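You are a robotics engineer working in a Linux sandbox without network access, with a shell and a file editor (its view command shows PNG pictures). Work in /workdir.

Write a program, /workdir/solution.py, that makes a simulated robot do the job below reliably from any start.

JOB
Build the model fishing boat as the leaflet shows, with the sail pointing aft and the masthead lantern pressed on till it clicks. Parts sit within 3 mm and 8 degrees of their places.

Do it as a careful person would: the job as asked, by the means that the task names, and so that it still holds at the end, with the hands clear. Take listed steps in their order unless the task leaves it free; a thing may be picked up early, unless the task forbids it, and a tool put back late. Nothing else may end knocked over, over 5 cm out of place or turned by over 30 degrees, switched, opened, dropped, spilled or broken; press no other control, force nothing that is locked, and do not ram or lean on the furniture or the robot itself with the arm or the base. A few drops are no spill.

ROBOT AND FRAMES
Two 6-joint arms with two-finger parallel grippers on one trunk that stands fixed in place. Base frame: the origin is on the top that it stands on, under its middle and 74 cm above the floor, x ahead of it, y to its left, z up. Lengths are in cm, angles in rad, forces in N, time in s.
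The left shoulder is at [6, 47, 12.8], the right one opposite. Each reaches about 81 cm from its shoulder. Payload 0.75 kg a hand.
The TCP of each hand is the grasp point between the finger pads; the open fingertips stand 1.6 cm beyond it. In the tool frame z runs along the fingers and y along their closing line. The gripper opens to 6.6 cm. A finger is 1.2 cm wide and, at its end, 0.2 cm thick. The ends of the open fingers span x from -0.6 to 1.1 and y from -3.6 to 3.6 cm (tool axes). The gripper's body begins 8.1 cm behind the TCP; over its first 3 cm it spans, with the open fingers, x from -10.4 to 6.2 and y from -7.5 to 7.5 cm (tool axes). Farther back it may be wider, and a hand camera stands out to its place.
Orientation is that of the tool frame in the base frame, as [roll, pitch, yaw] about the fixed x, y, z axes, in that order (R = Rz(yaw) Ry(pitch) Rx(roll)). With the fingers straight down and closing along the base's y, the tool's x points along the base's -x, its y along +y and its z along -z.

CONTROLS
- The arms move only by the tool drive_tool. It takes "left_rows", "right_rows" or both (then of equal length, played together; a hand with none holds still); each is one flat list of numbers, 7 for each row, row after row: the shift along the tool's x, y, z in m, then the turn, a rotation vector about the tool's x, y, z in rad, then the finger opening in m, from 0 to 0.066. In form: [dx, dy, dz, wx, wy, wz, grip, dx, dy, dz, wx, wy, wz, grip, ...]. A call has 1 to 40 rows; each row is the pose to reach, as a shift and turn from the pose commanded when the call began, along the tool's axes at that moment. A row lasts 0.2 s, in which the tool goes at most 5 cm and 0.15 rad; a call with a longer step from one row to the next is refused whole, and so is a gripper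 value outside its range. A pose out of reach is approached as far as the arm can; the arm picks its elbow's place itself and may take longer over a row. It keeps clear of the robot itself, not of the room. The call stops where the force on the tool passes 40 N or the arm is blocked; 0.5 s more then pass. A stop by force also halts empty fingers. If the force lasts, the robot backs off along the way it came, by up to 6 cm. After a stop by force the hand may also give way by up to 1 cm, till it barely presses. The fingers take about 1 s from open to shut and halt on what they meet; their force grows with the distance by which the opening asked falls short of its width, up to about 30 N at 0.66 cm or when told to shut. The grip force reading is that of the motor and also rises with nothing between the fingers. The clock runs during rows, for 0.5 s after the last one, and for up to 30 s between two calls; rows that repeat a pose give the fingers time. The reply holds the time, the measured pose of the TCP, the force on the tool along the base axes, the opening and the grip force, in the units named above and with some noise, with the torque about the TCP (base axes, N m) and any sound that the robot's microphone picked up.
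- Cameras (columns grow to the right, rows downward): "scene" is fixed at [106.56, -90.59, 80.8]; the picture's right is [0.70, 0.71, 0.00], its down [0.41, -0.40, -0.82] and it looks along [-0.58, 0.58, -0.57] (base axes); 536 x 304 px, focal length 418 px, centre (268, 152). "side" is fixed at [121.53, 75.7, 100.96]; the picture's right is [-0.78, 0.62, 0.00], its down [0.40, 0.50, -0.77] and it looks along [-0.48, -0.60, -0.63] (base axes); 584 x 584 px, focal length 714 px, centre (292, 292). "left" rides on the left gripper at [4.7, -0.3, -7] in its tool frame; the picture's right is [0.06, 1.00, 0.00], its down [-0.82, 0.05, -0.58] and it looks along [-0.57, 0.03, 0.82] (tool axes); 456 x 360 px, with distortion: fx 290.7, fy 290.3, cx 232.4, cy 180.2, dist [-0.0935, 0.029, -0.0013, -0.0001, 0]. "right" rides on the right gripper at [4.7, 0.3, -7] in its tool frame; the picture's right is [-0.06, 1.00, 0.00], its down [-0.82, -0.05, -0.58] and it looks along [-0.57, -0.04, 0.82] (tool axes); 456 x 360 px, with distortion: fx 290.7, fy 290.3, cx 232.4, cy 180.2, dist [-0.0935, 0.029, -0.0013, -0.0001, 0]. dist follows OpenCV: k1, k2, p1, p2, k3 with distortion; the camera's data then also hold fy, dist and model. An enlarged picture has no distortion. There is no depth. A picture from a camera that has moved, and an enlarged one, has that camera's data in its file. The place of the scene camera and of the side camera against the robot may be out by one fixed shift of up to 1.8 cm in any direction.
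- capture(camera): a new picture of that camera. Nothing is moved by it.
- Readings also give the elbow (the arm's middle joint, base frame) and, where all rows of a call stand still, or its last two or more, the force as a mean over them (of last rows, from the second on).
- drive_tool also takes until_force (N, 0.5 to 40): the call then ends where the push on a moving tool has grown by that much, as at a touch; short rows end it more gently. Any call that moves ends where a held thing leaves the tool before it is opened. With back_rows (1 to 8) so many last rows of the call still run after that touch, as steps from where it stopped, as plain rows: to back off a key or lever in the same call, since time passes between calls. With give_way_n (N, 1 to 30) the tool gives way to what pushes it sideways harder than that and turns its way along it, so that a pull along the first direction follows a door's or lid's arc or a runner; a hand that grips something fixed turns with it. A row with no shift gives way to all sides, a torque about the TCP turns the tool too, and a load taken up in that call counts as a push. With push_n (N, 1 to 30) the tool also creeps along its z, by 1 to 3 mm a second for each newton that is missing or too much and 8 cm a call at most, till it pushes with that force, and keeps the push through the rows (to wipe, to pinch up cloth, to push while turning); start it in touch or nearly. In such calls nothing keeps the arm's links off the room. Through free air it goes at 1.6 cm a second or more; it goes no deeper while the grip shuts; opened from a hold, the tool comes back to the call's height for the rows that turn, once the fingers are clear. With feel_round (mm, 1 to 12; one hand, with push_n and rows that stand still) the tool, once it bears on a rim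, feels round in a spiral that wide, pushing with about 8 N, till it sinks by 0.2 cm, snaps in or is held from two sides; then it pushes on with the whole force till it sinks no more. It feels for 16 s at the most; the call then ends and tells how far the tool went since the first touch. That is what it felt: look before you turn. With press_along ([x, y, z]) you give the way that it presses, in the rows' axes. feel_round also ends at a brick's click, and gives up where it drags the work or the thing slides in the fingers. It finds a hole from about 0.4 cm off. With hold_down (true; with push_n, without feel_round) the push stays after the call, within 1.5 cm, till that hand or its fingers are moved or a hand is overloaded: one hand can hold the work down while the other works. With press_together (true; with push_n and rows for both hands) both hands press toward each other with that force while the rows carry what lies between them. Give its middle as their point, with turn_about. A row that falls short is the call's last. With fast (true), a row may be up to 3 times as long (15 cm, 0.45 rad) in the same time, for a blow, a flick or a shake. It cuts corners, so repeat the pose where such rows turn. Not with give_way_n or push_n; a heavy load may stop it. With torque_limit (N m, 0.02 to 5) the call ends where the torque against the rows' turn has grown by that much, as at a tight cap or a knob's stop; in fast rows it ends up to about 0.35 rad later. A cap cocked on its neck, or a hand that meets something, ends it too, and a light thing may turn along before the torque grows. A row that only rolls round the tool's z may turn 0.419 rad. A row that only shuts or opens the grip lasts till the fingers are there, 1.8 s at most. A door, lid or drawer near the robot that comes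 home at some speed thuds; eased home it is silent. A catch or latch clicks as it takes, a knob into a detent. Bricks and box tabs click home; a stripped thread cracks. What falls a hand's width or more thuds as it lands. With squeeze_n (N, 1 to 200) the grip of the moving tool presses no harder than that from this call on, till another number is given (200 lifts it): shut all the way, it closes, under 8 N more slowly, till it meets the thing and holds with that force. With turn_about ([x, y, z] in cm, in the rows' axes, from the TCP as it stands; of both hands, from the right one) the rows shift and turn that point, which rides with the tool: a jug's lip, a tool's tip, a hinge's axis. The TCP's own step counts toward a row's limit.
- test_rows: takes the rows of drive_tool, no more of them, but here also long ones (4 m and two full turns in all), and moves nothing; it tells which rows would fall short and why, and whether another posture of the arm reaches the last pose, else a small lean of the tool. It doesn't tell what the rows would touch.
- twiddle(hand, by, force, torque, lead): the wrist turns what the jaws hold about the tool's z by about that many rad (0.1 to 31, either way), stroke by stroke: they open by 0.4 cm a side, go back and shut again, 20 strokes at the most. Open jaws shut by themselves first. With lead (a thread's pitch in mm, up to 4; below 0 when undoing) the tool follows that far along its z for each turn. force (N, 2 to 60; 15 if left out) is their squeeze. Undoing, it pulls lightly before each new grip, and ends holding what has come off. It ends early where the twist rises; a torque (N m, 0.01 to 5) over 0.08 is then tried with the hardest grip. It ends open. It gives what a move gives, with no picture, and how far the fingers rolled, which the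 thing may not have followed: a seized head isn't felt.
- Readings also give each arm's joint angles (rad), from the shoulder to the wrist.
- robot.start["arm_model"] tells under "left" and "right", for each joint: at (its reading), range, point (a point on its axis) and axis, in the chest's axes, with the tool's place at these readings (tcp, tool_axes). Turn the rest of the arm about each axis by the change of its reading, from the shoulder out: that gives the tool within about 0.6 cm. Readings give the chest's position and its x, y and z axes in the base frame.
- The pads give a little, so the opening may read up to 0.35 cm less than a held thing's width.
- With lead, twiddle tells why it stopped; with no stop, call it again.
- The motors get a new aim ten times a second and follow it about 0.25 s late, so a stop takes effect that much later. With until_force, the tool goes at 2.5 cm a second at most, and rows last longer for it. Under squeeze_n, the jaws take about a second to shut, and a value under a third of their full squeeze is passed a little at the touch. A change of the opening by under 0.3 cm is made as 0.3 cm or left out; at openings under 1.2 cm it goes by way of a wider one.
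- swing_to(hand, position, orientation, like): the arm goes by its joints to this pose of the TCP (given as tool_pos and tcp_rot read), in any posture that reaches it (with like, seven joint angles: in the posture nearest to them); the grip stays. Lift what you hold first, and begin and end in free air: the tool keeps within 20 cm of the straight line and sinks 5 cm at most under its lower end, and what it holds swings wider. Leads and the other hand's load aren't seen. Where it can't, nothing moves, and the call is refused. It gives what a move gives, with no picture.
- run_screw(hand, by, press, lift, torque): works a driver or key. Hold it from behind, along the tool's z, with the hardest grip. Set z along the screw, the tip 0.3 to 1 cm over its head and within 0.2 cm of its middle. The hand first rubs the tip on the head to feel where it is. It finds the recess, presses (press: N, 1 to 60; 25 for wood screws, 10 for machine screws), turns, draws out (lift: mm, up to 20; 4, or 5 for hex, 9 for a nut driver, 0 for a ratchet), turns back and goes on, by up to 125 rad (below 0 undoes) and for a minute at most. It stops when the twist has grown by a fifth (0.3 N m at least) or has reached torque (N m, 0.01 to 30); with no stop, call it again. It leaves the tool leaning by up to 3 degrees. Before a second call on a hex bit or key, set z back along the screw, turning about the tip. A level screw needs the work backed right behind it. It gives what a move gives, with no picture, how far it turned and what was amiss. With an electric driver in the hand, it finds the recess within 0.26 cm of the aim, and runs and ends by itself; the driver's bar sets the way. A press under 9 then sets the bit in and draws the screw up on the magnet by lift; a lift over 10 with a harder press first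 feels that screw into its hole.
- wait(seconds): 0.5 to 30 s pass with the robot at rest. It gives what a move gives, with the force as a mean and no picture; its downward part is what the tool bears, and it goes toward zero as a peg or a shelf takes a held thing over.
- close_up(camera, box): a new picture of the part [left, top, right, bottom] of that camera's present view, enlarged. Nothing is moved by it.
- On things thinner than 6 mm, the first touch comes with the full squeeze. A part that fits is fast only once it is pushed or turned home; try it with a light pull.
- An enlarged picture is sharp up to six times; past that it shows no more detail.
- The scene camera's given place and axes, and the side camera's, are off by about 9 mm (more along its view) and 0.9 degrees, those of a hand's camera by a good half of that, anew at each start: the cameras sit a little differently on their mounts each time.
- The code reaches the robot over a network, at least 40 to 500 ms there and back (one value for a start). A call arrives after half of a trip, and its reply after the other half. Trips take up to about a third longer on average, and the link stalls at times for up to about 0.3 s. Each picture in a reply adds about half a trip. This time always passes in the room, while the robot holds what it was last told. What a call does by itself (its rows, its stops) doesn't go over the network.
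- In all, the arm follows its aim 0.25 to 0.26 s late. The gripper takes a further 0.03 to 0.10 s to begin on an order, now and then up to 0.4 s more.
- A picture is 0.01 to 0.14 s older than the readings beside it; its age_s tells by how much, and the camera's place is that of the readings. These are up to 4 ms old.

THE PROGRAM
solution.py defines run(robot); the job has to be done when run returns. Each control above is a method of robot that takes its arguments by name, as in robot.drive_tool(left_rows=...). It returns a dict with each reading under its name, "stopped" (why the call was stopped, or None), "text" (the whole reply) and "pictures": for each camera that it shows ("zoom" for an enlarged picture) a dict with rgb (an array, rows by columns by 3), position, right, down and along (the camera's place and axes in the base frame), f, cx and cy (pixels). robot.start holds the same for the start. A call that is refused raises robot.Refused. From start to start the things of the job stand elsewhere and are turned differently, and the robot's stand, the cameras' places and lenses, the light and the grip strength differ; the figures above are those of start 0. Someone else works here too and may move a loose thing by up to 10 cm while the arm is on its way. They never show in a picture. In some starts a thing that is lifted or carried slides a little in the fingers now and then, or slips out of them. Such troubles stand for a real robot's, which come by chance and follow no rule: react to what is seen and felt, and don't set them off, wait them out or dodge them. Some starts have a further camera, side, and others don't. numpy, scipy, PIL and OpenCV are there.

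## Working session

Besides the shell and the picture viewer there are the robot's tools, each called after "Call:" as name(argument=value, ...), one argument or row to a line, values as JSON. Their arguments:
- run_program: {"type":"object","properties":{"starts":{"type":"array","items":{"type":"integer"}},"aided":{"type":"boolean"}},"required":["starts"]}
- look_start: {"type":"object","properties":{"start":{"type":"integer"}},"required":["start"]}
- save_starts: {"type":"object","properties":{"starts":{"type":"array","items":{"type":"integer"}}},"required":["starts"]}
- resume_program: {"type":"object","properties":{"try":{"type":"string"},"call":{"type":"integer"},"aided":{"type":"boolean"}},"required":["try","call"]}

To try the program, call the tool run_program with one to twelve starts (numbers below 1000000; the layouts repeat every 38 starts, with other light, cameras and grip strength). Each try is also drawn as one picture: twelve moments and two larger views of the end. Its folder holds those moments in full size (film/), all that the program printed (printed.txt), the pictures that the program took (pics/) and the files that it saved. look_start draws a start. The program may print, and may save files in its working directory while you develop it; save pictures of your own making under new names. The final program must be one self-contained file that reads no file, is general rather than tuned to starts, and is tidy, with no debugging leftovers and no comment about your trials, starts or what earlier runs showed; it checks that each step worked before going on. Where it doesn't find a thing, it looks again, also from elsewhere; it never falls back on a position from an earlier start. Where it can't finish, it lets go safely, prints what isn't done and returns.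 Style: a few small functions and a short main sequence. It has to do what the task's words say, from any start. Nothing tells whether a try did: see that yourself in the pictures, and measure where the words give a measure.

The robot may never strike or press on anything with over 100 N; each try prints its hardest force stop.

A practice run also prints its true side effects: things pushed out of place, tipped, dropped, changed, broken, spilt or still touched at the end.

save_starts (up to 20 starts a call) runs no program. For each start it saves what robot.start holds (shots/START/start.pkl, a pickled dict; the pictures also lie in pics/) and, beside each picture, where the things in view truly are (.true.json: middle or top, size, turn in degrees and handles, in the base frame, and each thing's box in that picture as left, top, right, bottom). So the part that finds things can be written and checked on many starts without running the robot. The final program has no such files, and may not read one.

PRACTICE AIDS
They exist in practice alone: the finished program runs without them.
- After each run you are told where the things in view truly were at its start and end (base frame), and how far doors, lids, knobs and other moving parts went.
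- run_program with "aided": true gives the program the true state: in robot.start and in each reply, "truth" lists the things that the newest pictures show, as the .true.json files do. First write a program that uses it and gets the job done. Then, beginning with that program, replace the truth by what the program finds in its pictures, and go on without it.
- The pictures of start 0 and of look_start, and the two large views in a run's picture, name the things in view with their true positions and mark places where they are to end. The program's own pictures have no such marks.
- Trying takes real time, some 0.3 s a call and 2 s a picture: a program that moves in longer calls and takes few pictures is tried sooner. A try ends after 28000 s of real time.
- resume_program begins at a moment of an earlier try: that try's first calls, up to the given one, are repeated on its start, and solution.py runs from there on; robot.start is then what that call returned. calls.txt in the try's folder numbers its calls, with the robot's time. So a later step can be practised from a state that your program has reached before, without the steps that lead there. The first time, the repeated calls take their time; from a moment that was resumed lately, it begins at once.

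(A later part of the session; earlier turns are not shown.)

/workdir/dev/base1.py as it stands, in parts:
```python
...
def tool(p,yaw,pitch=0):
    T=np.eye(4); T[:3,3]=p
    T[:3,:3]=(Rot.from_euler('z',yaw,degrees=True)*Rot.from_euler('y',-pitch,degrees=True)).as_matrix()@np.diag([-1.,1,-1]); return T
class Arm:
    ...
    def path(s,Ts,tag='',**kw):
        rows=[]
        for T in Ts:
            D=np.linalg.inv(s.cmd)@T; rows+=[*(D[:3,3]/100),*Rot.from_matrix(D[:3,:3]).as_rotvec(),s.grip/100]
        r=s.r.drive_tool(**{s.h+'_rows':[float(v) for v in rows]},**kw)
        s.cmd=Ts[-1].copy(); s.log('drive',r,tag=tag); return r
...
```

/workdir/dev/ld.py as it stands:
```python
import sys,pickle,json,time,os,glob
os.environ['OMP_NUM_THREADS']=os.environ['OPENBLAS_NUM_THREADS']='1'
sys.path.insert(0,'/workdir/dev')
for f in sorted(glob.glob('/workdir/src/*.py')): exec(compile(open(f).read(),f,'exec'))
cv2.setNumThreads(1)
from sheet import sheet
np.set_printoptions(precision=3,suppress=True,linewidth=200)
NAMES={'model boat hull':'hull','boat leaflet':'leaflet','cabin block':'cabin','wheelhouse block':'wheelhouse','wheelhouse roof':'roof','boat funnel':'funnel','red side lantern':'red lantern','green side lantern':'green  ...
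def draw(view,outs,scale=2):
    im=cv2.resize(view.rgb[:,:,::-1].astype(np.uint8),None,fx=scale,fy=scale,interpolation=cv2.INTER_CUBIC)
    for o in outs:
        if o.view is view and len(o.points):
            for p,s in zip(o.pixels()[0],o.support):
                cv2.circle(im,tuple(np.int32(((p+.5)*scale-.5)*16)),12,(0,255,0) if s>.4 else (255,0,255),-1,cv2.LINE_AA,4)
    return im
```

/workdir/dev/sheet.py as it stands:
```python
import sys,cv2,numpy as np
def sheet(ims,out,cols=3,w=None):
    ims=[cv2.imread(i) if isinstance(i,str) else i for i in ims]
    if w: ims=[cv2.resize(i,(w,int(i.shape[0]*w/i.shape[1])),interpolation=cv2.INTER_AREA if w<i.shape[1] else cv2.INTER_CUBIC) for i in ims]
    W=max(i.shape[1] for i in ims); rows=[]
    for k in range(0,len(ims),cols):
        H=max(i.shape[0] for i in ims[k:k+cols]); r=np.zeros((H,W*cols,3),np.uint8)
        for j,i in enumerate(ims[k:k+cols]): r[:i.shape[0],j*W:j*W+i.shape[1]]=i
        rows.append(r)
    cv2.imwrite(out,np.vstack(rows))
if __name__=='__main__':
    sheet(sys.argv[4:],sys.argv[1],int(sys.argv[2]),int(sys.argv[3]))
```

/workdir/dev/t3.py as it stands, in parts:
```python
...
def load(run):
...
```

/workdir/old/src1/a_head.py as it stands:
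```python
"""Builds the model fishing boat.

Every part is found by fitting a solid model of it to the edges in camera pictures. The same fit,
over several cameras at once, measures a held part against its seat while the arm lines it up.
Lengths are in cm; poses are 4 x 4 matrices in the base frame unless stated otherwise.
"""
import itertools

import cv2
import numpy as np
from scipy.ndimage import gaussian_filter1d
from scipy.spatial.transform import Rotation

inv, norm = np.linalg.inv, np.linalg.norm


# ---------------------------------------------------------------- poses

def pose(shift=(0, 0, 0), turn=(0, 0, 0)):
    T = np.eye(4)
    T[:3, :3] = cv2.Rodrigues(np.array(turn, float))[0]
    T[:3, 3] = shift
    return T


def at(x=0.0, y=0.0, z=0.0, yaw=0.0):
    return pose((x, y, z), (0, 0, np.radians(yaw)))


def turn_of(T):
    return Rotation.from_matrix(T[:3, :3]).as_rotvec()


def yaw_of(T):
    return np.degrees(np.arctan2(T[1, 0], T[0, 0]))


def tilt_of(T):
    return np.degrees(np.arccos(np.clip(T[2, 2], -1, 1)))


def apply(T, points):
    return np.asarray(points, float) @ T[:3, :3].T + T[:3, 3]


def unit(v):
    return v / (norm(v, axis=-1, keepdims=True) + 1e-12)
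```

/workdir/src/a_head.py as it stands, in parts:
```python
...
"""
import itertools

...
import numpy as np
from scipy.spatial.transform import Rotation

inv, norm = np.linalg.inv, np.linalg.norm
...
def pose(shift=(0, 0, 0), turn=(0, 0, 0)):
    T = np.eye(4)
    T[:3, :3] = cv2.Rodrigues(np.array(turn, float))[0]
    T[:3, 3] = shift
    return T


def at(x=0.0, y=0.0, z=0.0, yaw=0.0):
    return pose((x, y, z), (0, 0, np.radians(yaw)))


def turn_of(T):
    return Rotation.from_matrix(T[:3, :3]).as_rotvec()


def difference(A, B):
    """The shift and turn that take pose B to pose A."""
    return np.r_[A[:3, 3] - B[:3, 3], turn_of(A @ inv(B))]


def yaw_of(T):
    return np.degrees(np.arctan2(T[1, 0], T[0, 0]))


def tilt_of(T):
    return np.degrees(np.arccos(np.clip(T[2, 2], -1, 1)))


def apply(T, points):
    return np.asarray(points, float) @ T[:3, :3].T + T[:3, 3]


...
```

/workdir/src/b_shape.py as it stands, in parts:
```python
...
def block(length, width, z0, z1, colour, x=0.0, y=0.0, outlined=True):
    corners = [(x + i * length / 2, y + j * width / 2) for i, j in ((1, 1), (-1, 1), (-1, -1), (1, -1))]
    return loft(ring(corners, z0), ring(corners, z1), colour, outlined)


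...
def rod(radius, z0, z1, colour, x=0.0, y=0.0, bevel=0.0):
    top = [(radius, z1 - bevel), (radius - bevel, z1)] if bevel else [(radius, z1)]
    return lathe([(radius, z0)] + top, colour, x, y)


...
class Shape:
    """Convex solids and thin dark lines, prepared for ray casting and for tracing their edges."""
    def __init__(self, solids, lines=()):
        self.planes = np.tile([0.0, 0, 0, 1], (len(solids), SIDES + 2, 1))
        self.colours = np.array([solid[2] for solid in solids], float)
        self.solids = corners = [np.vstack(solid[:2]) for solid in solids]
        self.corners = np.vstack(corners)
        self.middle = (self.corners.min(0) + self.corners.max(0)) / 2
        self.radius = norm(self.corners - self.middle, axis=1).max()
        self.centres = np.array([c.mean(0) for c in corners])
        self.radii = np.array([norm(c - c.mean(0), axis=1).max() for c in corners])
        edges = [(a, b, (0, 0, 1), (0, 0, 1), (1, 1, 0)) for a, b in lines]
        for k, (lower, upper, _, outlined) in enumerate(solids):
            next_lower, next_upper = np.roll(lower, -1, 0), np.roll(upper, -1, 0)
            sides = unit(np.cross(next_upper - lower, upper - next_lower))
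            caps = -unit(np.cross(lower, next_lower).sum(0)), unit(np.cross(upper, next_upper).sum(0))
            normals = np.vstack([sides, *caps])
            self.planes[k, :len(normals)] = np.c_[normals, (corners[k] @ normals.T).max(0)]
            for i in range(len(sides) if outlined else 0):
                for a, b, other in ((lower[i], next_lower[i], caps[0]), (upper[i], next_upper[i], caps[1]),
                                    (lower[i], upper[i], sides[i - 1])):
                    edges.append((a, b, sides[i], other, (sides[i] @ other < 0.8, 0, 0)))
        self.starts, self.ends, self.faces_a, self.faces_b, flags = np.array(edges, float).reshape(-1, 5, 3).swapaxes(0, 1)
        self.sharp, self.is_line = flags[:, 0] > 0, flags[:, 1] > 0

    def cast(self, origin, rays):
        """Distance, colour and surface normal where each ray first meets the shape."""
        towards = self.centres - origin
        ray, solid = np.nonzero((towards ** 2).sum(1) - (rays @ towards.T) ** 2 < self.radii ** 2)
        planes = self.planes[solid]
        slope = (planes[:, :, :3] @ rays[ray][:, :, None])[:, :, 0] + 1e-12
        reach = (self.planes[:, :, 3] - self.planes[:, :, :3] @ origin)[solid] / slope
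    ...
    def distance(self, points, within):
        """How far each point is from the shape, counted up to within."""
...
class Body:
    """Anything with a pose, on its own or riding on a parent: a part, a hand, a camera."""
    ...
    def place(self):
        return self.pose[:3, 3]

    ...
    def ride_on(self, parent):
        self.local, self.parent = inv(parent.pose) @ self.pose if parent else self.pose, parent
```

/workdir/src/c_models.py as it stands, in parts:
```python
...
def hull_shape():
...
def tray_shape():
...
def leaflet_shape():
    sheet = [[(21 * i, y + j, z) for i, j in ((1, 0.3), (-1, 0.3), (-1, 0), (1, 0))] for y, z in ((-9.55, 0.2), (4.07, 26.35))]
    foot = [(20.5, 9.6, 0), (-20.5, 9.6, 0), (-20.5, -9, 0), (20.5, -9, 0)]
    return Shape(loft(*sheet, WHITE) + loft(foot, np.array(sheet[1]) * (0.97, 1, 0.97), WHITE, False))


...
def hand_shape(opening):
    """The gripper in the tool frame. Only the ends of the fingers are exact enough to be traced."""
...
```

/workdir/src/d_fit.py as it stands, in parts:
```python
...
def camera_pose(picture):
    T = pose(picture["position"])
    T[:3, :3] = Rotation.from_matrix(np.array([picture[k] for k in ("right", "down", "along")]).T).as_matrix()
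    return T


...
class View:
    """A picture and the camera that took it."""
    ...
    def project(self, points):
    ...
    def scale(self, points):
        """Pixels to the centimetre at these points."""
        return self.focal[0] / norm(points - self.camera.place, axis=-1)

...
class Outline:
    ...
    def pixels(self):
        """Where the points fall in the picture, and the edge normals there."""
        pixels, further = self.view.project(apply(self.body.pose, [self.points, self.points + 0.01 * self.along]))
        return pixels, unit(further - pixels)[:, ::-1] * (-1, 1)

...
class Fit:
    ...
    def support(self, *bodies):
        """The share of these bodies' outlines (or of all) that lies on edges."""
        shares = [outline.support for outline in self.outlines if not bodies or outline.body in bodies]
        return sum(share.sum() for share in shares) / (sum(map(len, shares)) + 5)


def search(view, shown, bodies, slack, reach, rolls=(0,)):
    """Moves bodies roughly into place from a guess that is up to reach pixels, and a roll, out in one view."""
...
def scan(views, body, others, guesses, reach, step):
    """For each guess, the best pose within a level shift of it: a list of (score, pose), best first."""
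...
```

```bash
cd /workdir && cat > src/e_arm.py <<'EOF'


# ---------------------------------------------------------------- the arms

UPPER_ARM, FOREARM, WRIST = 30.59, 30.0, 19.97
JOINT_RANGE = np.array([(-2.9, -1.5, 0.33, -2.6, 0.12, -2.9), (2.9, 1.37, 2.8, 2.6, 2.1, 2.9)])
FINGERTIPS = np.array([0.4, 0, 1.59])
OPEN = 6.6


class Trouble(Exception):
    """A step did not go as it should."""


def spin(axis, angles):
    T = np.tile(np.eye(4), np.shape(angles) + (1, 1))
    i, j = {"y": (2, 0), "z": (0, 1)}[axis]
    T[..., i, i] = T[..., j, j] = np.cos(angles)
    T[..., j, i], T[..., i, j] = np.sin(angles), -np.sin(angles)
    return T


def links(joints):
    """Elbow, wrist and tool poses from the shoulder. At all joints zero the arm points straight up."""
    q = np.moveaxis(joints, -1, 0)
    elbow = spin("z", q[0]) @ spin("y", q[1]) @ at(z=UPPER_ARM)
    wrist = elbow @ spin("y", q[2]) @ at(z=FOREARM)
    return elbow, wrist, wrist @ spin("z", q[3]) @ spin("y", q[4]) @ spin("z", q[5]) @ at(z=WRIST)


def joint_angles(tool):
    """The inverse of links, elbow up. For a pose out of reach the arm is stretched out towards it."""
    x, y, z = np.moveaxis(tool[..., :3, 3] - WRIST * tool[..., :3, 2], -1, 0)
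    bend = np.arccos(np.clip((x * x + y * y + z * z - UPPER_ARM ** 2 - FOREARM ** 2) / (2 * UPPER_ARM * FOREARM), -1, 0.985))
    waist = np.arctan2(y, x)
    lean = np.arctan2(np.hypot(x, y), z) - np.arctan2(FOREARM * np.sin(bend), UPPER_ARM + FOREARM * np.cos(bend))
    M = spin("y", -lean - bend) @ spin("z", -waist) @ tool
    return np.stack([waist, lean, bend, np.arctan2(M[..., 1, 2], M[..., 0, 2]), np.arccos(M[..., 2, 2].clip(-1, 1)),
                     np.arctan2(M[..., 2, 1], -M[..., 2, 0])], -1)


def pointing(tips, heading, pitch):
    """The tool pose with its fingertips at tips, pitched from straight down towards heading (degrees)."""
    return at(*tips, heading) @ spin("y", np.radians(180 - pitch)) @ pose(-FINGERTIPS)


class Arm:
    """One arm. It learns how its readings differ from the truth and how far each joint trails its aim."""

    ERRORS = np.array([0.9] * 3 + [0.012] * 3 + [0.015, 0.008, 0.012, 0.05, 0.05, 0.05] + [0.1] * 3 + [0.006] * 3)

    def __init__(self, robot, side):
        self.robot, self.side = robot, side
        self.shoulder = pose(np.add(robot.start["arm_model"][side]["point"][1], robot.start["chest position"]))
        self.errors, self.sightings, self.remainder = np.zeros(18), [], np.eye(4)
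        self.rising, self.trim = np.ones(6, int), np.zeros((2, 6))
        self.hand, self.load, self.grip, self.opening = Body(side + " hand"), None, OPEN, None
        self.read(robot.start)
        self.aim = self.reading
        self.camera = Body(side, local=inv(self.reading) @ camera_pose(robot.start["pictures"][side]), parent=self.hand)
        self.home = pointing(self.shoulder[:3, 3] * (1, 1.12, 1) + (26, 0, 12), 0, 10)

    def read(self, reply):
        self.reply = reply
        self.reading = pose(reply[self.side + "_tool_pos"], Rotation.from_euler("xyz", reply[self.side + "_tcp_rot"]).as_rotvec())
        self.joints = joint_angles(inv(self.shoulder) @ self.reading)
        self.hand.local = self.hand_at(self.joints)
        if reply[self.side + "_gripper_width"] != self.opening:
            self.opening = reply[self.side + "_gripper_width"]
            self.hand.shape = hand_shape(self.opening)

    def model(self, joints, errors):
        return self.shoulder @ pose(errors[:3], errors[3:6]) @ links(joints + errors[6:12])[2] @ pose(errors[12:15], errors[15:])

    def hand_at(self, joints):
        return self.model(joints, self.errors) @ self.remainder

    def joints_for(self, hand):
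        base = self.shoulder @ pose(self.errors[:3], self.errors[3:6])
        return joint_angles(inv(base) @ hand @ inv(pose(self.errors[12:15], self.errors[15:]) @ self.remainder)) - self.errors[6:12]

    def learn(self, covariance):
        """Takes the hand's present pose, which was just fitted to pictures, as a measurement."""
        weight = np.linalg.cholesky(inv(covariance + np.diag([0.06] * 3 + [0.002] * 3) ** 2)).T
        self.sightings = [s for s in self.sightings if norm(s[0] - self.joints) > 0.05] + [(self.joints, self.hand.pose, weight)]
        joints, seen, weights = map(np.array, zip(*self.sightings))

        def misfit(scaled):
            hands = self.model(joints, scaled * self.ERRORS)
            gaps = np.c_[(hands - seen)[:, :3, 3], Rotation.from_matrix((hands @ inv(seen))[:, :3, :3]).as_rotvec()]
            return np.r_[(weights @ gaps[:, :, None]).ravel(), scaled]

        self.errors = least_squares(misfit, self.errors / self.ERRORS, loss="soft_l1", f_scale=2, ftol=1e-3).x * self.ERRORS
        self.remainder = inv(self.model(self.joints, self.errors)) @ self.hand.pose

    def lag(self, joints):
        """How far each joint's aim has to lie beyond where it is to rest, given the way it last went."""
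        out = norm(links(joints)[1][:2, 3]) - 50
        friction = np.array([(-3, -35 - 0.76 * out, -17.5, -3, -5, -4.5), (3, -5 - 0.22 * out, -0.5, 6, 4, 4.5)]) / 1000
        return (friction + self.trim)[self.rising, range(6)]

    def follow(self, path, free=True, **options):
        """Drives through these joint positions, one to a row. free says that nothing is touched at the end."""
        aims, farthest = [], self.joints
        for joints in path:
            going = abs(joints - farthest) > 0.0025
            self.rising = np.where(going, joints > farthest, self.rising)
            farthest = np.where(going | ((joints > farthest) == self.rising), joints, farthest)
            aims.append(self.shoulder @ links(joints + self.lag(joints))[2])
        for first in range(0, len(aims), 40):
            self.drive(aims[first:first + 40], **options)
        if free:
            went = np.ptp(path, axis=0) > 0.006
            self.trim[self.rising, range(6)] += went * (path[-1] - self.joints)

    def drive(self, aims, **options):
        steps = [inv(self.aim) @ aim for aim in aims]
        rows = [float(value) for step in steps for value in (*step[:3, 3] / 100, *turn_of(step), self.grip / 100)]
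        self.read(self.robot.drive_tool(**{self.side + "_rows": rows}, **options))
        self.aim = aims[-1]
        if self.reply["stopped"]:
            self.aim = self.shoulder @ links(self.joints + self.lag(self.joints))[2]
            raise Trouble(f"the {self.side} arm stopped: {self.reply['stopped']}")

    def glide(self, waypoints, speed=3.0):
        """Joint positions from here through the waypoints, at most speed cm apart, easing in and out."""
        waypoints = np.array([self.joints, *waypoints])
        changes = abs(np.diff(waypoints, axis=0))
        along = np.r_[0, np.cumsum(np.maximum(norm(changes * (75, 75, 45, 0, 0, 0), axis=1), 28 * changes.sum(1)) + 1e-6)]
        rows = int(np.ceil(along[-1] / speed)) + 3
        pace = np.minimum(np.minimum(np.arange(1, rows + 1) / 2, np.arange(rows, 0, -1) ** 1.5 / 8), 1)
        return np.array([np.interp(np.cumsum(pace) / pace.sum() * along[-1], along, column) for column in waypoints.T]).T

    def move(self, hand, speed=1.0, free=True, **options):
        """Takes the hand to this pose in a straight line."""
        step = difference(hand, self.hand.pose)
        line = [pose(self.hand.place + k * step[:3], k * step[3:]) @ pose(-self.hand.place) @ self.hand.pose for k in np.linspace(0, 1, 7)[1:]]
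        self.follow(self.glide(self.joints_for(np.array(line)), speed), free, **options)

    def settle(self, hand):
        """Comes down on this pose so that every joint is already going the way it will go on downwards."""
        goal = self.joints_for(hand)
        down = goal - self.joints_for(at(z=0.5) @ hand)
        down = np.where(down > -0.0005, 1, -1) * np.maximum(abs(down), 0.008)
        self.follow(np.vstack([self.glide([goal - down], 1.5), goal - down * np.c_[[1, 0.7, 0.4, 0.15, 0, 0]]]))

    def set_grip(self, opening):
        self.grip = min(opening, OPEN)
        self.drive([self.aim] * 2)

    def swing_home(self):
        """Goes home in a way that leaves no doubt about the arm's aim."""
        self.read(self.robot.swing_to(hand=self.side, position=self.home[:3, 3].tolist(),
                                      orientation=Rotation.from_matrix(self.home[:3, :3]).as_euler("xyz").tolist()))
        self.aim, self.trim = self.home, np.zeros((2, 6))
EOF
sed -i 's/^from scipy.spatial/from scipy.optimize import least_squares\nfrom scipy.spatial/' src/a_head.py
cat > src/g_plan.py <<'EOF'


# ---------------------------------------------------------------- choosing grasps and ways

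@functools.cache
def hand_points(opening):
    """Points all over the gripper and its camera."""
    points = [(5.2 + x, y, z - 7.8) for x, y, z in itertools.product((-1.2, 0, 1.2), repeat=3)]
    for corners in hand_shape(opening).solids:
        gap = 1.0 if corners[:, 2].max() > 0 else 1.8
        counts = [int(norm(corners[k] - corners[0]) / gap) + 2 for k in (1, 3, 4)]
        for level in np.linspace(corners[:4], corners[4:], counts[2]):
            points += [p for a, b in np.linspace(level[[0, 1]], level[[3, 2]], counts[1]) for p in np.linspace(a, b, counts[0])]
    return np.array(points)


def clearance(arm, joints, opening, obstacles, load=None, enough=2.5):
    """For each joint position, how far the arm and its load stay from the obstacles, counted up to enough."""
    points = hand_points(round(opening, 1))
    if load:
        points = np.vstack([points, apply(load.local, load.shape.samples)])
    hands = arm.hand_at(joints)
    elbow, wrist, _ = (link[:, :3, 3] for link in links(joints))
    limbs = np.concatenate([np.linspace(elbow / 3, elbow, 5, axis=1), np.linspace(elbow, wrist, 9, axis=1)], 1) + arm.shoulder[:3, 3]
    points = points @ hands[:, :3, :3].swapaxes(1, 2) + hands[:, None, :3, 3]
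    room = np.full(len(joints), float(enough))
    for cloud, radius in ((points, 0.0), (limbs, 4.0)):
        low, high = cloud.min((0, 1)), cloud.max((0, 1))
        for body in obstacles:
            middle, within = body.middle, body.shape.radius + radius + enough
            if norm(middle - middle.clip(low, high)) < within:
                step, point = np.nonzero(norm(cloud - middle, axis=2) < within)
                np.minimum.at(room, step, body.shape.distance(apply(inv(body.pose), cloud[step, point]), enough + radius) - radius)
    return room


def strain(joints):
    """How awkward these joint positions are; infinite outside the joints' range."""
    inside = ((joints > JOINT_RANGE[0]) & (joints < JOINT_RANGE[1])).all(-1)
    cost = 4 * (0.8 - joints[..., 2]).clip(0) ** 2 + 0.5 * joints[..., 3] ** 2 + 0.1 * joints[..., 5] ** 2
    return np.where(inside, cost, np.inf)


def easiest(arm, hands, rise, opening, obstacles, limit):
    """Of these hand poses, the one that the arm comes down on best from rise cm above, and its cost."""
    joints = arm.joints_for(np.array([at(z=z) for z in np.linspace(0, rise, 2 + int(rise / 2))]) @ np.array(hands)[:, None])
    strains, best = strain(joints).max(1), (np.inf, None)
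    for k in np.argsort(strains):
        if strains[k] >= min(best[0], limit):
            break
        room = clearance(arm, joints[k], opening, obstacles, enough=1.5).min()
        cost = strains[k] + 2 * (1.5 - room) ** 2 if room > 0.3 else np.inf
        if cost < best[0]:
            best = cost, hands[k]
    return best
EOF
python - <<'EOF'
s=open('/workdir/src/a_head.py').read().replace("import itertools","import functools\nimport itertools"); open('/workdir/src/a_head.py','w').write(s)
EOF
```

```text
(no output)
```

```bash
cd /workdir && python - <<'EOF'
s=open('src/b_shape.py').read()
s=s.replace("        self.sharp, self.is_line = flags[:, 0] > 0, flags[:, 1] > 0\n","""        self.sharp, self.is_line = flags[:, 0] > 0, flags[:, 1] > 0

    @functools.cached_property
    def samples(self):
        \"\"\"Points spread along the edges.\"\"\"
        points = np.linspace(self.starts, self.ends, 12).reshape(-1, 3)
        return points[np.unique(np.round(points / 0.8), axis=0, return_index=True)[1]]
""")
open('src/b_shape.py','w').write(s)
EOF
cat > src/f_bench.py <<'EOF'


# ---------------------------------------------------------------- what is on the table

def level(shift, turn):
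    """Slack of a body that slides on a level top."""
    return [shift, shift, 0, 0, 0, turn]


def loose(shift, turn):
    return [shift] * 3 + [turn] * 3


class Bench:
    """The robot, its cameras and all that is known about the things in front of it."""

    def __init__(self, robot):
        self.robot = robot
        self.arms = [Arm(robot, side) for side in ("right", "left")]
        self.cameras = [Body(name, local=camera_pose(picture)) for name, picture in robot.start["pictures"].items()
                        if name in ("scene", "side")]
        self.table = Body("table", Shape(block(80, 140, -3, 0, TABLE, 30, outlined=False)), at())
        self.hull, self.leaflet = Body("hull", hull_shape()), Body("leaflet", leaflet_shape())
        self.trays = [Body("tray", tray_shape()) for _ in self.arms]
        self.holders = {"foremast": Body("round holder", Shape(rod(1.505, 0, 1.42, WOOD, bevel=0.08))),
                        "sail": Body("square holder", Shape(block(2.66, 2.66, 0, 1.75, WOOD)))}
        self.parts = {part.name: part for part in kit()}

    def things(self, *but):
        """Everything on the table whose place is known."""
        everything = [self.hull, self.leaflet, *self.trays, *self.holders.values(), *self.parts.values()]
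        return [body for body in everything if body.local is not None and body not in but]

    def bodies(self, *but):
        return self.things(*but) + [body for body in (self.table, *(arm.hand for arm in self.arms)) if body not in but]

    def carrier(self, part):
        return self.parts.get(part.carrier, self.hull)

    def view(self, camera, point=None, radius=None):
        """A new picture, enlarged about a point if one is given; None if the camera cannot see that point."""
        if point is None:
            return View(self.robot.capture(camera=camera.name)["pictures"][camera.name], camera)
        whole = View(self.robot.start["pictures"][camera.name], camera)
        half = max(radius * whole.scale(point), whole.size[1] / 12)
        box = np.clip(whole.project(point) + [[-half], [half]], 0, whole.size)
        if (box[1] - box[0]).min() < 0.7 * half:
            return None
        return View(self.robot.close_up(camera=camera.name, box=box.ravel().tolist())["pictures"]["zoom"], camera)

    def close_ups(self, point, radius):
        return [view for view in (self.view(camera, point, radius) for camera in self.cameras) if view]

    def locate(self, body, views, guesses, reach, step):
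        """The likeliest pose of a body within a level shift of one of the guesses, with its score."""
        others = [other for other in self.things(body) if other not in self.trays]
        return scan(views, body, others, guesses, reach, step)[0] if views else (0.0, None)


def find_furnishings(bench):
    """Finds hull, trays and leaflet, and makes the fixed cameras agree about them."""
    views = [bench.view(camera) for camera in bench.cameras]
    given = [camera.local for camera in bench.cameras]
    hulls = [bench.locate(bench.hull, [view], [at(48, 0, 0, yaw) for yaw in range(0, 360, 8)], 26, 0.8) for view in views]
    score, bench.hull.local = max(hulls, key=lambda entry: entry[0])
    if score < 0.35:
        raise Trouble("the hull is not to be seen")
    for view in views:
        search(view, [bench.hull], bench.bodies(), {view.camera: loose(1.5, 0.01)}, 9 * view.scale(bench.hull.place))

    def agree(spread):
        slack = {camera: loose(1.5, 0.012) for camera in bench.cameras} | {body: level(3, 0.1) for body in bench.things()}
        return Fit(views, bench.things(), bench.bodies(), slack, spread, given + [body.local for body in bench.things()])

    agree(0.8)
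    for body, x, y, yaws in ((bench.trays[0], 50, -32, range(0, 180, 6)), (bench.trays[1], 50, 32, range(0, 180, 6)),
                             (bench.leaflet, 20, 0, range(50, 135, 4))):
        score, body.local = bench.locate(body, views, [at(x, y, 0, yaw) for yaw in yaws], 22, 1.0)
        note(body.name, round(score, 2))
        if score < 0.25:
            raise Trouble(f"a {body.name} is not to be seen")
    agree(1.0)
    tiles = {body: bench.close_ups(body.place + (0, 0, 3), 16) for body in (*bench.trays, bench.hull)}
    views = sum(tiles.values(), [])
    note("agree", agree(0.3).support())
    return tiles


def turns(period, step=10):
    return np.arange(0, period or 1, step)


def find_parts(bench, tiles):
    """Finds the parts on the trays, large ones first, so that small ones are not taken for pieces of them."""
    small = sorted((part for part in bench.parts.values() if part.name not in bench.holders), key=lambda part: -part.shape.radius)
    for body, period in [(bench.holders["sail"], 90), (bench.holders["foremast"], 0)] + [(part, part.period) for part in small]:
        found = [(*bench.locate(body, tiles[tray], [at(*tray.place[:2], TRAY_Z, yaw) for yaw in turns(period)], 14, 0.3 if period else 0.18), tiles[tray])
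                 for tray in bench.trays]
        score, body.local, views = max(found, key=lambda entry: entry[0])
        note(body.name, [round(f[0], 2) for f in found], round(Fit(views, [body], bench.bodies(), {body: level(0.5, 0.2 * bool(period))}, 0.3).support(), 2))
    views = sum(tiles.values(), [])
    for name, holder in bench.holders.items():
        part = bench.parts[name]
        score, part.local = bench.locate(part, views, [holder.pose @ at(yaw=yaw) for yaw in turns(part.period, 90)], 0.1, 0.3)
        note(name, round(score, 2), Fit(views, [part], bench.bodies(), {part: [0.03, 0.03, 0, 0.03, 0.03, 0.05]}, 0.25).support())
    slack = {camera: loose(0.5, 0.005) for camera in bench.cameras} | {body: level(0.1, 0.01) for body in bench.things()}
    note("all", Fit(views, bench.things(), bench.bodies(), slack, 0.1).support())


def calibrate(bench, arm):
    """Finds how the hand camera sits, from the fingers, and where the hand truly is in a few postures."""
    tray = bench.trays[bench.arms.index(arm)]
    for body, swing, pitch in ((tray, 0, 5), (tray, 50, 20), (tray, -50, 20), (bench.hull, 15, 25)):
        heading = np.degrees(np.arctan2(*(body.place - arm.shoulder[:3, 3])[1::-1])) + swing
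        back = (22 - body.middle[2]) * np.tan(np.radians(pitch + 20))
        stations = [pointing(apply(at(*body.place, heading), (-back - more, 0, 22)), heading, pitch) for more in range(0, 16, 3)]
        joints = arm.joints_for(np.array(stations))
        usable = np.isfinite(strain(joints)) & (clearance(arm, joints, OPEN, bench.bodies(arm.hand), enough=5) > 4)
        if not usable.any():
            continue
        travel(bench, arm, stations[usable.argmax()], margin=4)
        view = bench.view(arm.camera)
        if not arm.sightings:
            mount = [arm.camera.local]
            search(view, [arm.hand], [arm.hand], {arm.camera: loose(0.5, 0.002)}, 50)
            note("fingers", Fit([view], [arm.hand], [arm.hand], {arm.camera: loose(0.5, 0.006)}, 0.5, mount).support(), (arm.camera.local - mount[0])[:3, 3])
        expected, slack = [arm.hand.pose], {arm.hand: loose(1.0, 0.06)}
        search(view, bench.things(), bench.bodies(), slack, 50, np.arange(-6, 7, 2))
        fit = Fit([view], bench.things(), bench.bodies(), slack, 0.6, expected)
        note("cal", fit.support(), difference(arm.hand.pose, expected[0]))
        if fit.support() > 0.55:
            arm.learn(fit.covariance[arm.hand])
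    if len(arm.sightings) < 2:
        raise Trouble(f"the {arm.side} hand's camera does not make out the table")
EOF
cat >> src/g_plan.py <<'EOF'


def travel(bench, arm, hand, margin=2.0):
    """Takes the hand to this pose by the lowest way that keeps clear of everything."""
    start, goal = arm.joints, arm.joints_for(hand)
    obstacles = bench.bodies(arm.hand, arm.load)
    opening = arm.opening if arm.load else max(arm.opening, arm.grip)
    ends = clearance(arm, np.array([start, goal]), opening, obstacles, arm.load, margin)
    ways = []
    for rises in sorted(itertools.product((0, 3, 7, 12, 18, 25), repeat=2), key=sum):
        up, down = (arm.joints_for(np.array([at(z=z) @ end for z in (rise / 3, 2 * rise / 3, rise)])).clip(*JOINT_RANGE)
                    for rise, end in zip(rises, (arm.hand.pose, hand)))
        way = [*up, *down[::-1], goal]
        joints = arm.glide(way, 4.0)
        places = arm.hand_at(joints)[:, :3, 3]
        needed = np.minimum(ends[0] + 0.25 * norm(places - arm.hand.place, axis=1), ends[1] + 0.25 * norm(places - hand[:3, 3], axis=1))
        ways.append(((needed.clip(None, margin) - clearance(arm, joints, opening, obstacles, arm.load, margin)).max(), way))
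        if ways[-1][0] < 0.3:
            break
    shortfall, way = min(ways, key=lambda entry: entry[0])
    if shortfall > 0.7 * margin:
        raise Trouble(f"there is no clear way for the {arm.side} arm")
    arm.remainder = np.eye(4) if norm(hand[:3, 3] - arm.hand.place) > 8 else arm.remainder
    arm.follow(arm.glide(way, 3.5))


def jaw_width(width):
    return min(width + 2.2, OPEN)


def plan(bench, arm, part):
    """The best way for this arm to take a part to its seat: cost, hand poses at both ends, width gripped."""
    seat, obstacles = bench.carrier(part).pose @ part.seat, bench.bodies(arm.hand, part)
    alike = [at(yaw=yaw) for yaw in range(0, 360, part.period or 12)]
    sides = [(yaw, width) for k, width in enumerate(part.widths) for yaw in range(90 * k, part.period or 1, 180)]
    if part.name == "sail":
        sides = [(yaw, part.widths[0]) for yaw in range(0, 360, 15)]
    best = np.inf, None, None, None
    for pitch, height, (yaw, width) in itertools.product((20, 12, 28, 4, 35, 41, 47, 55, 65), part.heights, sides):
        grasp, cost = pointing((0, 0, height), yaw, pitch), ((pitch - 15) / 25) ** 2
        if cost < best[0]:
            putting, put = easiest(arm, [seat @ turn @ grasp for turn in alike], part.travel + 2, jaw_width(width), obstacles, best[0] - cost)
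            taking, take = easiest(arm, [part.pose @ turn @ grasp for turn in alike], 4, jaw_width(width), obstacles, best[0] - cost - putting) if put is not None else (np.inf, None)
            if cost + putting + taking < best[0]:
                best = cost + putting + taking, take, put, width
    return best
EOF
cat > dev/t9.py <<'EOF'
from ld import *
LAY=pickle.load(open('tmp/lay.pkl','rb'))
class R: pass
def true_bench(s):
    r=R(); r.start=pickle.load(open(f'shots/{s}/start.pkl','rb')); b=Bench(r); T=LAY[s]
    tp=lambda t,z:at(*t['centre'][:2],z,t['yaw'])
    b.hull.local=tp(T['hull'],0); b.leaflet.local=tp(T['boat leaflet'],0) if 'boat leaflet' in T else at(16,0,0,90)
    for t in T.values():
        if NAMES[t['name']] in b.parts: b.parts[NAMES[t['name']]].local=tp(t,.5)
    b.parts['sail'].local=b.parts['sail'].local@at(2.45)
    for n in b.holders: b.holders[n].local=b.parts[n].local
    b.trays[0].local=b.parts['roof'].local@at(4,.5,-.5); b.trays[1].local=b.parts['hatch cover'].local@at(4.5,0,-.5)
    for a in b.arms: a.hand.local=a.home; a.joints=a.joints_for(a.home)
    return b
if __name__=='__main__':
  for s in (0,1,2,4,5,6,9,10,11,14,15,17,19,20,22,23,28,31,32,33,34,35)[int(sys.argv[1])::2]:
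    b=true_bench(s); out=''; t=time.time()
    for p in b.parts.values():
        a=b.arms[int(p.place[1]>0)]; c,take,put,w=plan(b,a,p)
        out+=f' {p.name[:3]} {c:.1f}'+(f'/{180-tilt_of(put):.0f}' if put is not None else '')
        p.parent=b.carrier(p); p.local=p.seat
    print(s,int(yaw_of(b.hull.pose)),out,round(time.time()-t),flush=True)
EOF
python dev/t9.py 0 > tmp/o0 & python dev/t9.py 1 > tmp/o1; wait; cat tmp/o0 tmp/o1
```

```text
0 90  cab 1.4/20 whe 0.8/20 roo 2.9/20 red 2.1/12 gre 2.3/20 lif 4.8/12 fun 0.2/20 sai inf hat 2.9/35 cap 2.3/20 for 0.3/28 bar 2.9/28 mas 2.7/28 6
2 -7  cab 1.2/12 whe 0.7/12 roo 2.6/12 red 2.1/20 gre 1.8/12 lif 4.5/12 fun 0.2/20 sai 0.8/28 hat inf cap inf for 5.6/65 bar inf mas inf 4
5 90  cab 3.8/35 whe 2.9/35 roo 4.7/35 red 3.4/35 gre 4.9/41 lif 6.0/28 fun 0.5/28 sai 3.0/47 hat 1.3/20 cap 2.0/4 for 0.0/20 bar 2.0/20 mas 1.8/20 5
9 17  cab 1.1/4 whe 0.5/4 roo 2.2/4 red 1.8/12 gre 1.8/12 lif 4.6/12 fun 0.1/20 sai 2.9/47 hat inf cap inf for 5.2/65 bar inf mas inf 5
11 177  cab 2.5/28 whe 1.8/28 roo inf red 2.1/20 gre 2.7/20 lif 5.9/28 fun inf sai inf hat inf cap 3.6/35 for 1.8/41 bar 5.1/47 mas 5.3/47 5
15 -22  cab 1.0/4 whe 0.6/12 roo 2.4/4 red 1.8/12 gre 1.7/4 lif 4.5/4 fun 0.3/20 sai 1.0/28 hat inf cap inf for inf bar inf mas inf 6
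19 -3  cab inf whe inf roo inf red 7.6/55 gre 4.1/41 lif inf fun 2.6/41 sai 1.7/35 hat inf cap inf for inf bar inf mas inf 6
22 25  cab 1.2/12 whe 0.5/12 roo 2.3/12 red 2.1/20 gre 2.1/12 lif 4.5/12 fun 0.1/20 sai 0.4/28 hat inf cap 4.4/35 for 0.7/35 bar 3.4/35 mas 3.2/35 7
28 -174  cab 3.3/35 whe 2.3/35 roo inf red 2.6/20 gre 3.1/28 lif 6.7/28 fun inf sai inf hat inf cap 2.9/28 for 0.9/35 bar 3.8/41 mas 3.6/41 4
32 -13  cab 1.0/4 whe 0.5/12 roo 2.3/4 red 1.8/12 gre 1.8/12 lif 4.5/12 fun 0.3/20 sai 1.3/35 hat inf cap inf for inf bar inf mas inf 5
34 22  cab 2.0/20 whe 1.1/20 roo 3.0/20 red 2.9/28 gre 2.9/28 lif 5.1/20 fun 0.1/20 sai 1.2/41 hat inf cap 9.1/55 for 3.4/55 bar inf mas 6.5/55 3
1 -170  cab 4.3/41 whe 3.2/41 roo inf red 2.9/28 gre 3.9/35 lif inf fun inf sai inf hat inf cap 2.3/20 for 0.3/28 bar 2.9/28 mas 2.7/28 5
4 90  cab 1.8/20 whe 0.9/20 roo 2.8/20 red 2.1/20 gre 2.5/20 lif 4.6/12 fun 0.2/20 sai 3.9/55 hat 1.2/20 cap 2.0/4 for 0.0/12 bar 2.0/20 mas 1.8/20 8
6 165  cab 3.5/35 whe 2.4/35 roo inf red 2.7/20 gre 3.0/28 lif inf fun inf sai inf hat 4.3/41 cap 2.4/20 for 0.7/35 bar 3.3/35 mas 3.1/35 5
10 90  cab 2.6/28 whe 1.7/28 roo 3.6/28 red 2.5/20 gre 3.0/28 lif 5.2/20 fun 0.2/20 sai 5.5/65 hat 1.9/28 cap 2.1/12 for 0.1/20 bar 2.4/20 mas 2.2/20 6
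14 168  cab 1.9/20 whe 1.2/20 roo 3.8/20 red 2.0/12 gre 2.3/20 lif 5.7/20 fun inf sai inf hat inf cap 2.6/20 for 0.8/35 bar 3.7/35 mas 3.5/35 6
17 -9  cab 3.4/35 whe 2.3/35 roo inf red 4.0/35 gre 3.3/28 lif 6.4/28 fun 2.6/41 sai 0.1/12 hat inf cap 6.5/47 for 1.9/41 bar 5.4/47 mas 5.2/47 4
20 170  cab 2.4/28 whe 1.6/28 roo inf red 2.2/20 gre 2.7/28 lif 6.1/28 fun inf sai inf hat inf cap 2.3/20 for 0.7/28 bar 3.2/35 mas 3.0/35 5
23 -162  cab 2.5/28 whe 1.5/28 roo inf red 2.3/20 gre 3.1/28 lif 6.3/28 fun inf sai inf hat inf cap 5.2/41 for 2.9/47 bar inf mas 6.3/55 4
31 -172  cab 2.2/20 whe 1.5/20 roo 3.2/20 red 2.1/20 gre 2.5/20 lif 5.9/28 fun inf sai inf hat inf cap 4.1/35 for 2.5/47 bar 5.1/47 mas 5.4/47 4
33 -22  cab 1.0/12 whe 0.4/12 roo 2.6/12 red 1.9/12 gre 1.7/12 lif 4.5/4 fun 0.3/20 sai 1.2/35 hat inf cap inf for inf bar inf mas inf 5
35 12  cab 1.8/20 whe 0.9/20 roo 2.8/20 red 2.7/28 gre 2.5/20 lif 5.0/20 fun 0.1/20 sai 0.9/28 hat inf cap inf for 3.0/47 bar inf mas 6.3/55 4
```

```bash
cd /workdir && cat > dev/hook.py <<'EOF'


# ---- development hook
import os, pickle, time, traceback
cv2.setNumThreads(1)
np.set_printoptions(precision=2, suppress=True, linewidth=200)
_T0 = time.time(); _N = [0, 0]; _TRUTH = {}
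_LOG = open("notes.txt", "w", buffering=1)
def note(*a):
    print(f"[{_N[0]} {time.time()-_T0:.0f} {time.process_time():.0f}]", *[round(float(x), 2) if isinstance(x, (float, np.floating)) else x for x in a], file=_LOG)
class _Rec:
    def __init__(s, robot):
        s._r = robot; s.start = robot.start; s.Refused = robot.Refused; s._f = open("stream.pkl", "wb"); pickle.dump(("start", {}, robot.start), s._f)
    def __getattr__(s, name):
        def call(**kw):
            r = getattr(s._r, name)(**kw); _N[0] += 1
            q = dict(r); q["pictures"] = {k: dict(p, rgb=cv2.imencode(".png", p["rgb"])[1]) for k, p in r.get("pictures", {}).items()}
            pickle.dump((name, kw, q), s._f); s._f.flush()
            for t in r.get("truth") or []: _TRUTH[t["name"]] = t
            extra = [l for l in r["text"].splitlines() if l and not l.startswith(("time_s", "left_", "right_", "chest"))]
            if extra and not r.get("pictures"): note("TEXT", name, extra)
            return r
        return call
def _draw(view, outs, scale=1.5):
    im = cv2.resize(view.rgb[:, :, ::-1].astype(np.uint8), None, fx=scale, fy=scale, interpolation=cv2.INTER_CUBIC)
    for o in outs:
        if o.view is view:
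            for p, s in zip(o.pixels()[0], o.support):
                cv2.circle(im, tuple(np.int32(((p + .5) * scale - .5) * 16)), 10, (0, 255, 0) if s > .4 else (255, 0, 255), -1, cv2.LINE_AA, 4)
    return cv2.resize(im, (int(im.shape[1] * 540 / im.shape[0]), 540), interpolation=cv2.INTER_AREA)
_fit_init = Fit.__init__
def _fit(self, views, *a, **k):
    _fit_init(self, views, *a, **k); _N[1] += 1
    if views: cv2.imwrite(f"fit_{_N[0]:04d}_{_N[1]:03d}.jpg", np.hstack([_draw(v, self.outlines) for v in views[:4]]), [1, 88])
Fit.__init__ = _fit
_run = run
def run(robot):
    try: _run(_Rec(robot))
    except Exception: note(traceback.format_exc()); print(traceback.format_exc()[-600:])
    note("end")
EOF
cat > dev/x1.py <<'EOF'


def run(robot):
    bench = Bench(robot)
    for arm in bench.arms: arm.swing_home()
    find_parts(bench, find_furnishings(bench))
    for b in bench.things(): note(b.name, b.place, yaw_of(b.pose))
    arm = bench.arms[0]; hull = bench.hull
    calibrate(bench, arm)
    side = min((90, -90), key=lambda s: abs((yaw_of(hull.pose) + s - 45 + 180) % 360 - 180))
    G = pointing((2.4, 0, DECK_Z + 0.45), side, 25)
    arm.grip = 5.6
    travel(bench, arm, at(z=3) @ hull.pose @ G)
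    def look():
        before = arm.hand.pose
        fit = Fit([bench.view(arm.camera)] + bench.close_ups(hull.middle, 14), [hull, arm.hand], bench.bodies(), {arm.hand: loose(.2, .005), hull: [.5, .5, .1, .02, .02, .05]}, 0.6)
        note("look", fit.support(hull), fit.support(arm.hand), difference(arm.hand.pose, before), hull.place, yaw_of(hull.pose), _TRUTH["model boat hull"])
    look()
    arm.move(hull.pose @ G); note(difference(arm.hand.pose, hull.pose @ G)); look()
    arm.set_grip(0); note(arm.opening, arm.reply["right_grasp_force"]); look()
    for k in range(6):
        hull.ride_on(arm.hand)
        goal = at(-1.2, 0.8) @ hull.pose @ at(yaw=8 if abs(yaw_of(hull.pose @ G @ spin("y", np.pi))) < 20 and k == 0 or k and sg > 0 else -8)
        sg = yaw_of(inv(hull.pose) @ goal)
        arm.move(at(*goal[:2, 3], 0.1, yaw_of(goal)) @ G, free=False); note(arm.reply["right_contact_force"], arm.opening, goal[:3, 3], yaw_of(goal))
        hull.ride_on(None); look()
    arm.set_grip(5.6); arm.move(at(z=6) @ arm.hand.pose); look()
    travel(bench, arm, arm.home)
EOF
cat src/*.py dev/x1.py dev/hook.py > solution.py
```

```text
(no output)
```

Call:
run_program(
  starts=[0,11],
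  aided=true,
)

```text
start 0: the program ran to its end; ended at 121 s after 62 calls; force stops 0; side effects: none; picture: runs/008_start0/film.png
truly, at the start (base frame, cm): model boat hull middle [49.0, -5.0, 6.2], turned 90.0 degrees; cabin block middle [47.8, -39.9, 1.7], turned 93.0 degrees; wheelhouse block middle [47.3, -30.9, 1.9], turned 93.0 degrees; wheelhouse roof middle [56.3, -39.5, 1.7], turned 93.0 degrees; boat funnel middle [55.3, -30.5, 3.1], turned 93.0 degrees; red side lantern middle [64.4, -41.1, 1.4], turned 93.0 degrees; green side lantern middle [64.1, -35.6, 1.4], turned 93.0 degrees; model lifebuoy middle [63.8, -29.6, 1.0], turned 93.0 degrees; foremast middle [43.4, 24.2, 6.5], turned 91.0 degrees; mizzen sail middle [43.2, 32.7, 6.0], turned 91.0 degrees; hatch cover middle [51.8, 24.9, 1.4], turned 91.0 degrees; model capstan middle [51.6, 34.4, 1.8], turned 91.0 degrees; lookout barrel middle [60.3, 25.1, 1.2], turned 91.0 degrees; masthead lantern middle [60.1, 34.6, 1.6], turned 91.0 degrees; boat leaflet middle [19.3, -1.6, 13.3], turned 91.0 degrees; teal parts tray middle [51.7, 29.4, 1.2], turned 91.0 degrees
truly, at the end (base frame, cm): model boat hull middle [47.5, -4.8, 6.2], turned 102.0 degrees; cabin block middle [47.8, -39.9, 1.7], turned 93.0 degrees; wheelhouse block middle [47.3, -30.9, 1.9], turned 93.0 degrees; wheelhouse roof middle [56.3, -39.5, 1.7], turned 93.0 degrees; boat funnel middle [55.3, -30.5, 3.1], turned 93.0 degrees; red side lantern middle [64.4, -41.1, 1.4], turned 93.0 degrees; green side lantern middle [64.1, -35.6, 1.4], turned 93.0 degrees; model lifebuoy middle [63.8, -29.6, 1.0], turned 93.0 degrees; foremast middle [43.4, 24.2, 6.5], turned 91.0 degrees; mizzen sail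 middle [43.2, 32.7, 6.0], turned 91.0 degrees; hatch cover middle [51.8, 24.9, 1.4], turned 91.0 degrees; model capstan middle [51.6, 34.4, 1.8], turned 91.0 degrees; lookout barrel middle [60.3, 25.1, 1.2], turned 91.0 degrees; masthead lantern middle [60.1, 34.6, 1.6], turned 91.0 degrees; teal parts tray middle [51.7, 29.4, 1.2], turned 91.0 degrees; teal parts tray middle [55.6, -35.5, 0.6], turned 93.0 degrees

start 11: the program ran to its end; ended at 119 s after 60 calls; force stops 0; side effects: none; picture: runs/008_start11/film.png
truly, at the start (base frame, cm): model boat hull middle [50.9, -12.1, 6.2], turned 177.0 degrees; cabin block middle [45.1, -36.5, 1.7], turned 94.0 degrees; wheelhouse block middle [44.6, -27.6, 1.9], turned 94.0 degrees; wheelhouse roof middle [53.6, -36.0, 1.7], turned 94.0 degrees; boat funnel middle [52.5, -27.0, 3.1], turned 94.0 degrees; red side lantern middle [61.7, -37.5, 1.4], turned 94.0 degrees; green side lantern middle [61.4, -32.0, 1.4], turned 94.0 degrees; model lifebuoy middle [61.0, -26.0, 1.0], turned 94.0 degrees; foremast middle [46.9, 22.7, 6.5], turned 92.0 degrees; mizzen sail middle [46.5, 31.2, 6.0], turned 92.0 degrees; hatch cover middle [55.4, 23.5, 1.4], turned 92.0 degrees; model capstan middle [55.0, 33.0, 1.8], turned 92.0 degrees; lookout barrel middle [63.9, 23.9, 1.2], turned 92.0 degrees; masthead lantern middle [63.5, 33.4, 1.6], turned 92.0 degrees; boat leaflet middle [19.6, -12.8, 13.3], turned 85.0 degrees; teal parts tray middle [52.9, -32.0, 0.6], turned 94.0 degrees
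truly, at the end (base frame, cm): model boat hull middle [47.2, -11.1, 6.2], turned 147.0 degrees; cabin block middle [45.1, -36.5, 1.7], turned 94.0 degrees; wheelhouse block middle [44.6, -27.6, 1.9], turned 94.0 degrees; wheelhouse roof middle [53.6, -36.0, 1.7], turned 94.0 degrees; boat funnel middle [52.5, -27.0, 3.1], turned 94.0 degrees; red side lantern middle [61.7, -37.5, 1.4], turned 94.0 degrees; green side lantern middle [61.4, -32.0, 1.4], turned 94.0 degrees; model lifebuoy middle [61.0, -26.0, 1.0], turned 94.0 degrees; foremast middle [46.9, 22.7, 6.5], turned 92.0 degrees; mizzen sail middle [46.5, 31.2, 6.0], turned 92.0 degrees; hatch cover middle [55.4, 23.5, 1.4], turned 92.0 degrees; model capstan middle [55.0, 33.0, 1.8], turned 92.0 degrees; lookout barrel middle [63.9, 23.9, 1.2], turned 92.0 degrees; masthead lantern middle [63.5, 33.4, 1.6], turned 92.0 degrees; teal parts tray middle [52.9, -32.0, 0.6], turned 94.0 degrees; teal parts tray middle [55.2, 28.0, 1.2], turned 92.0 degrees
```

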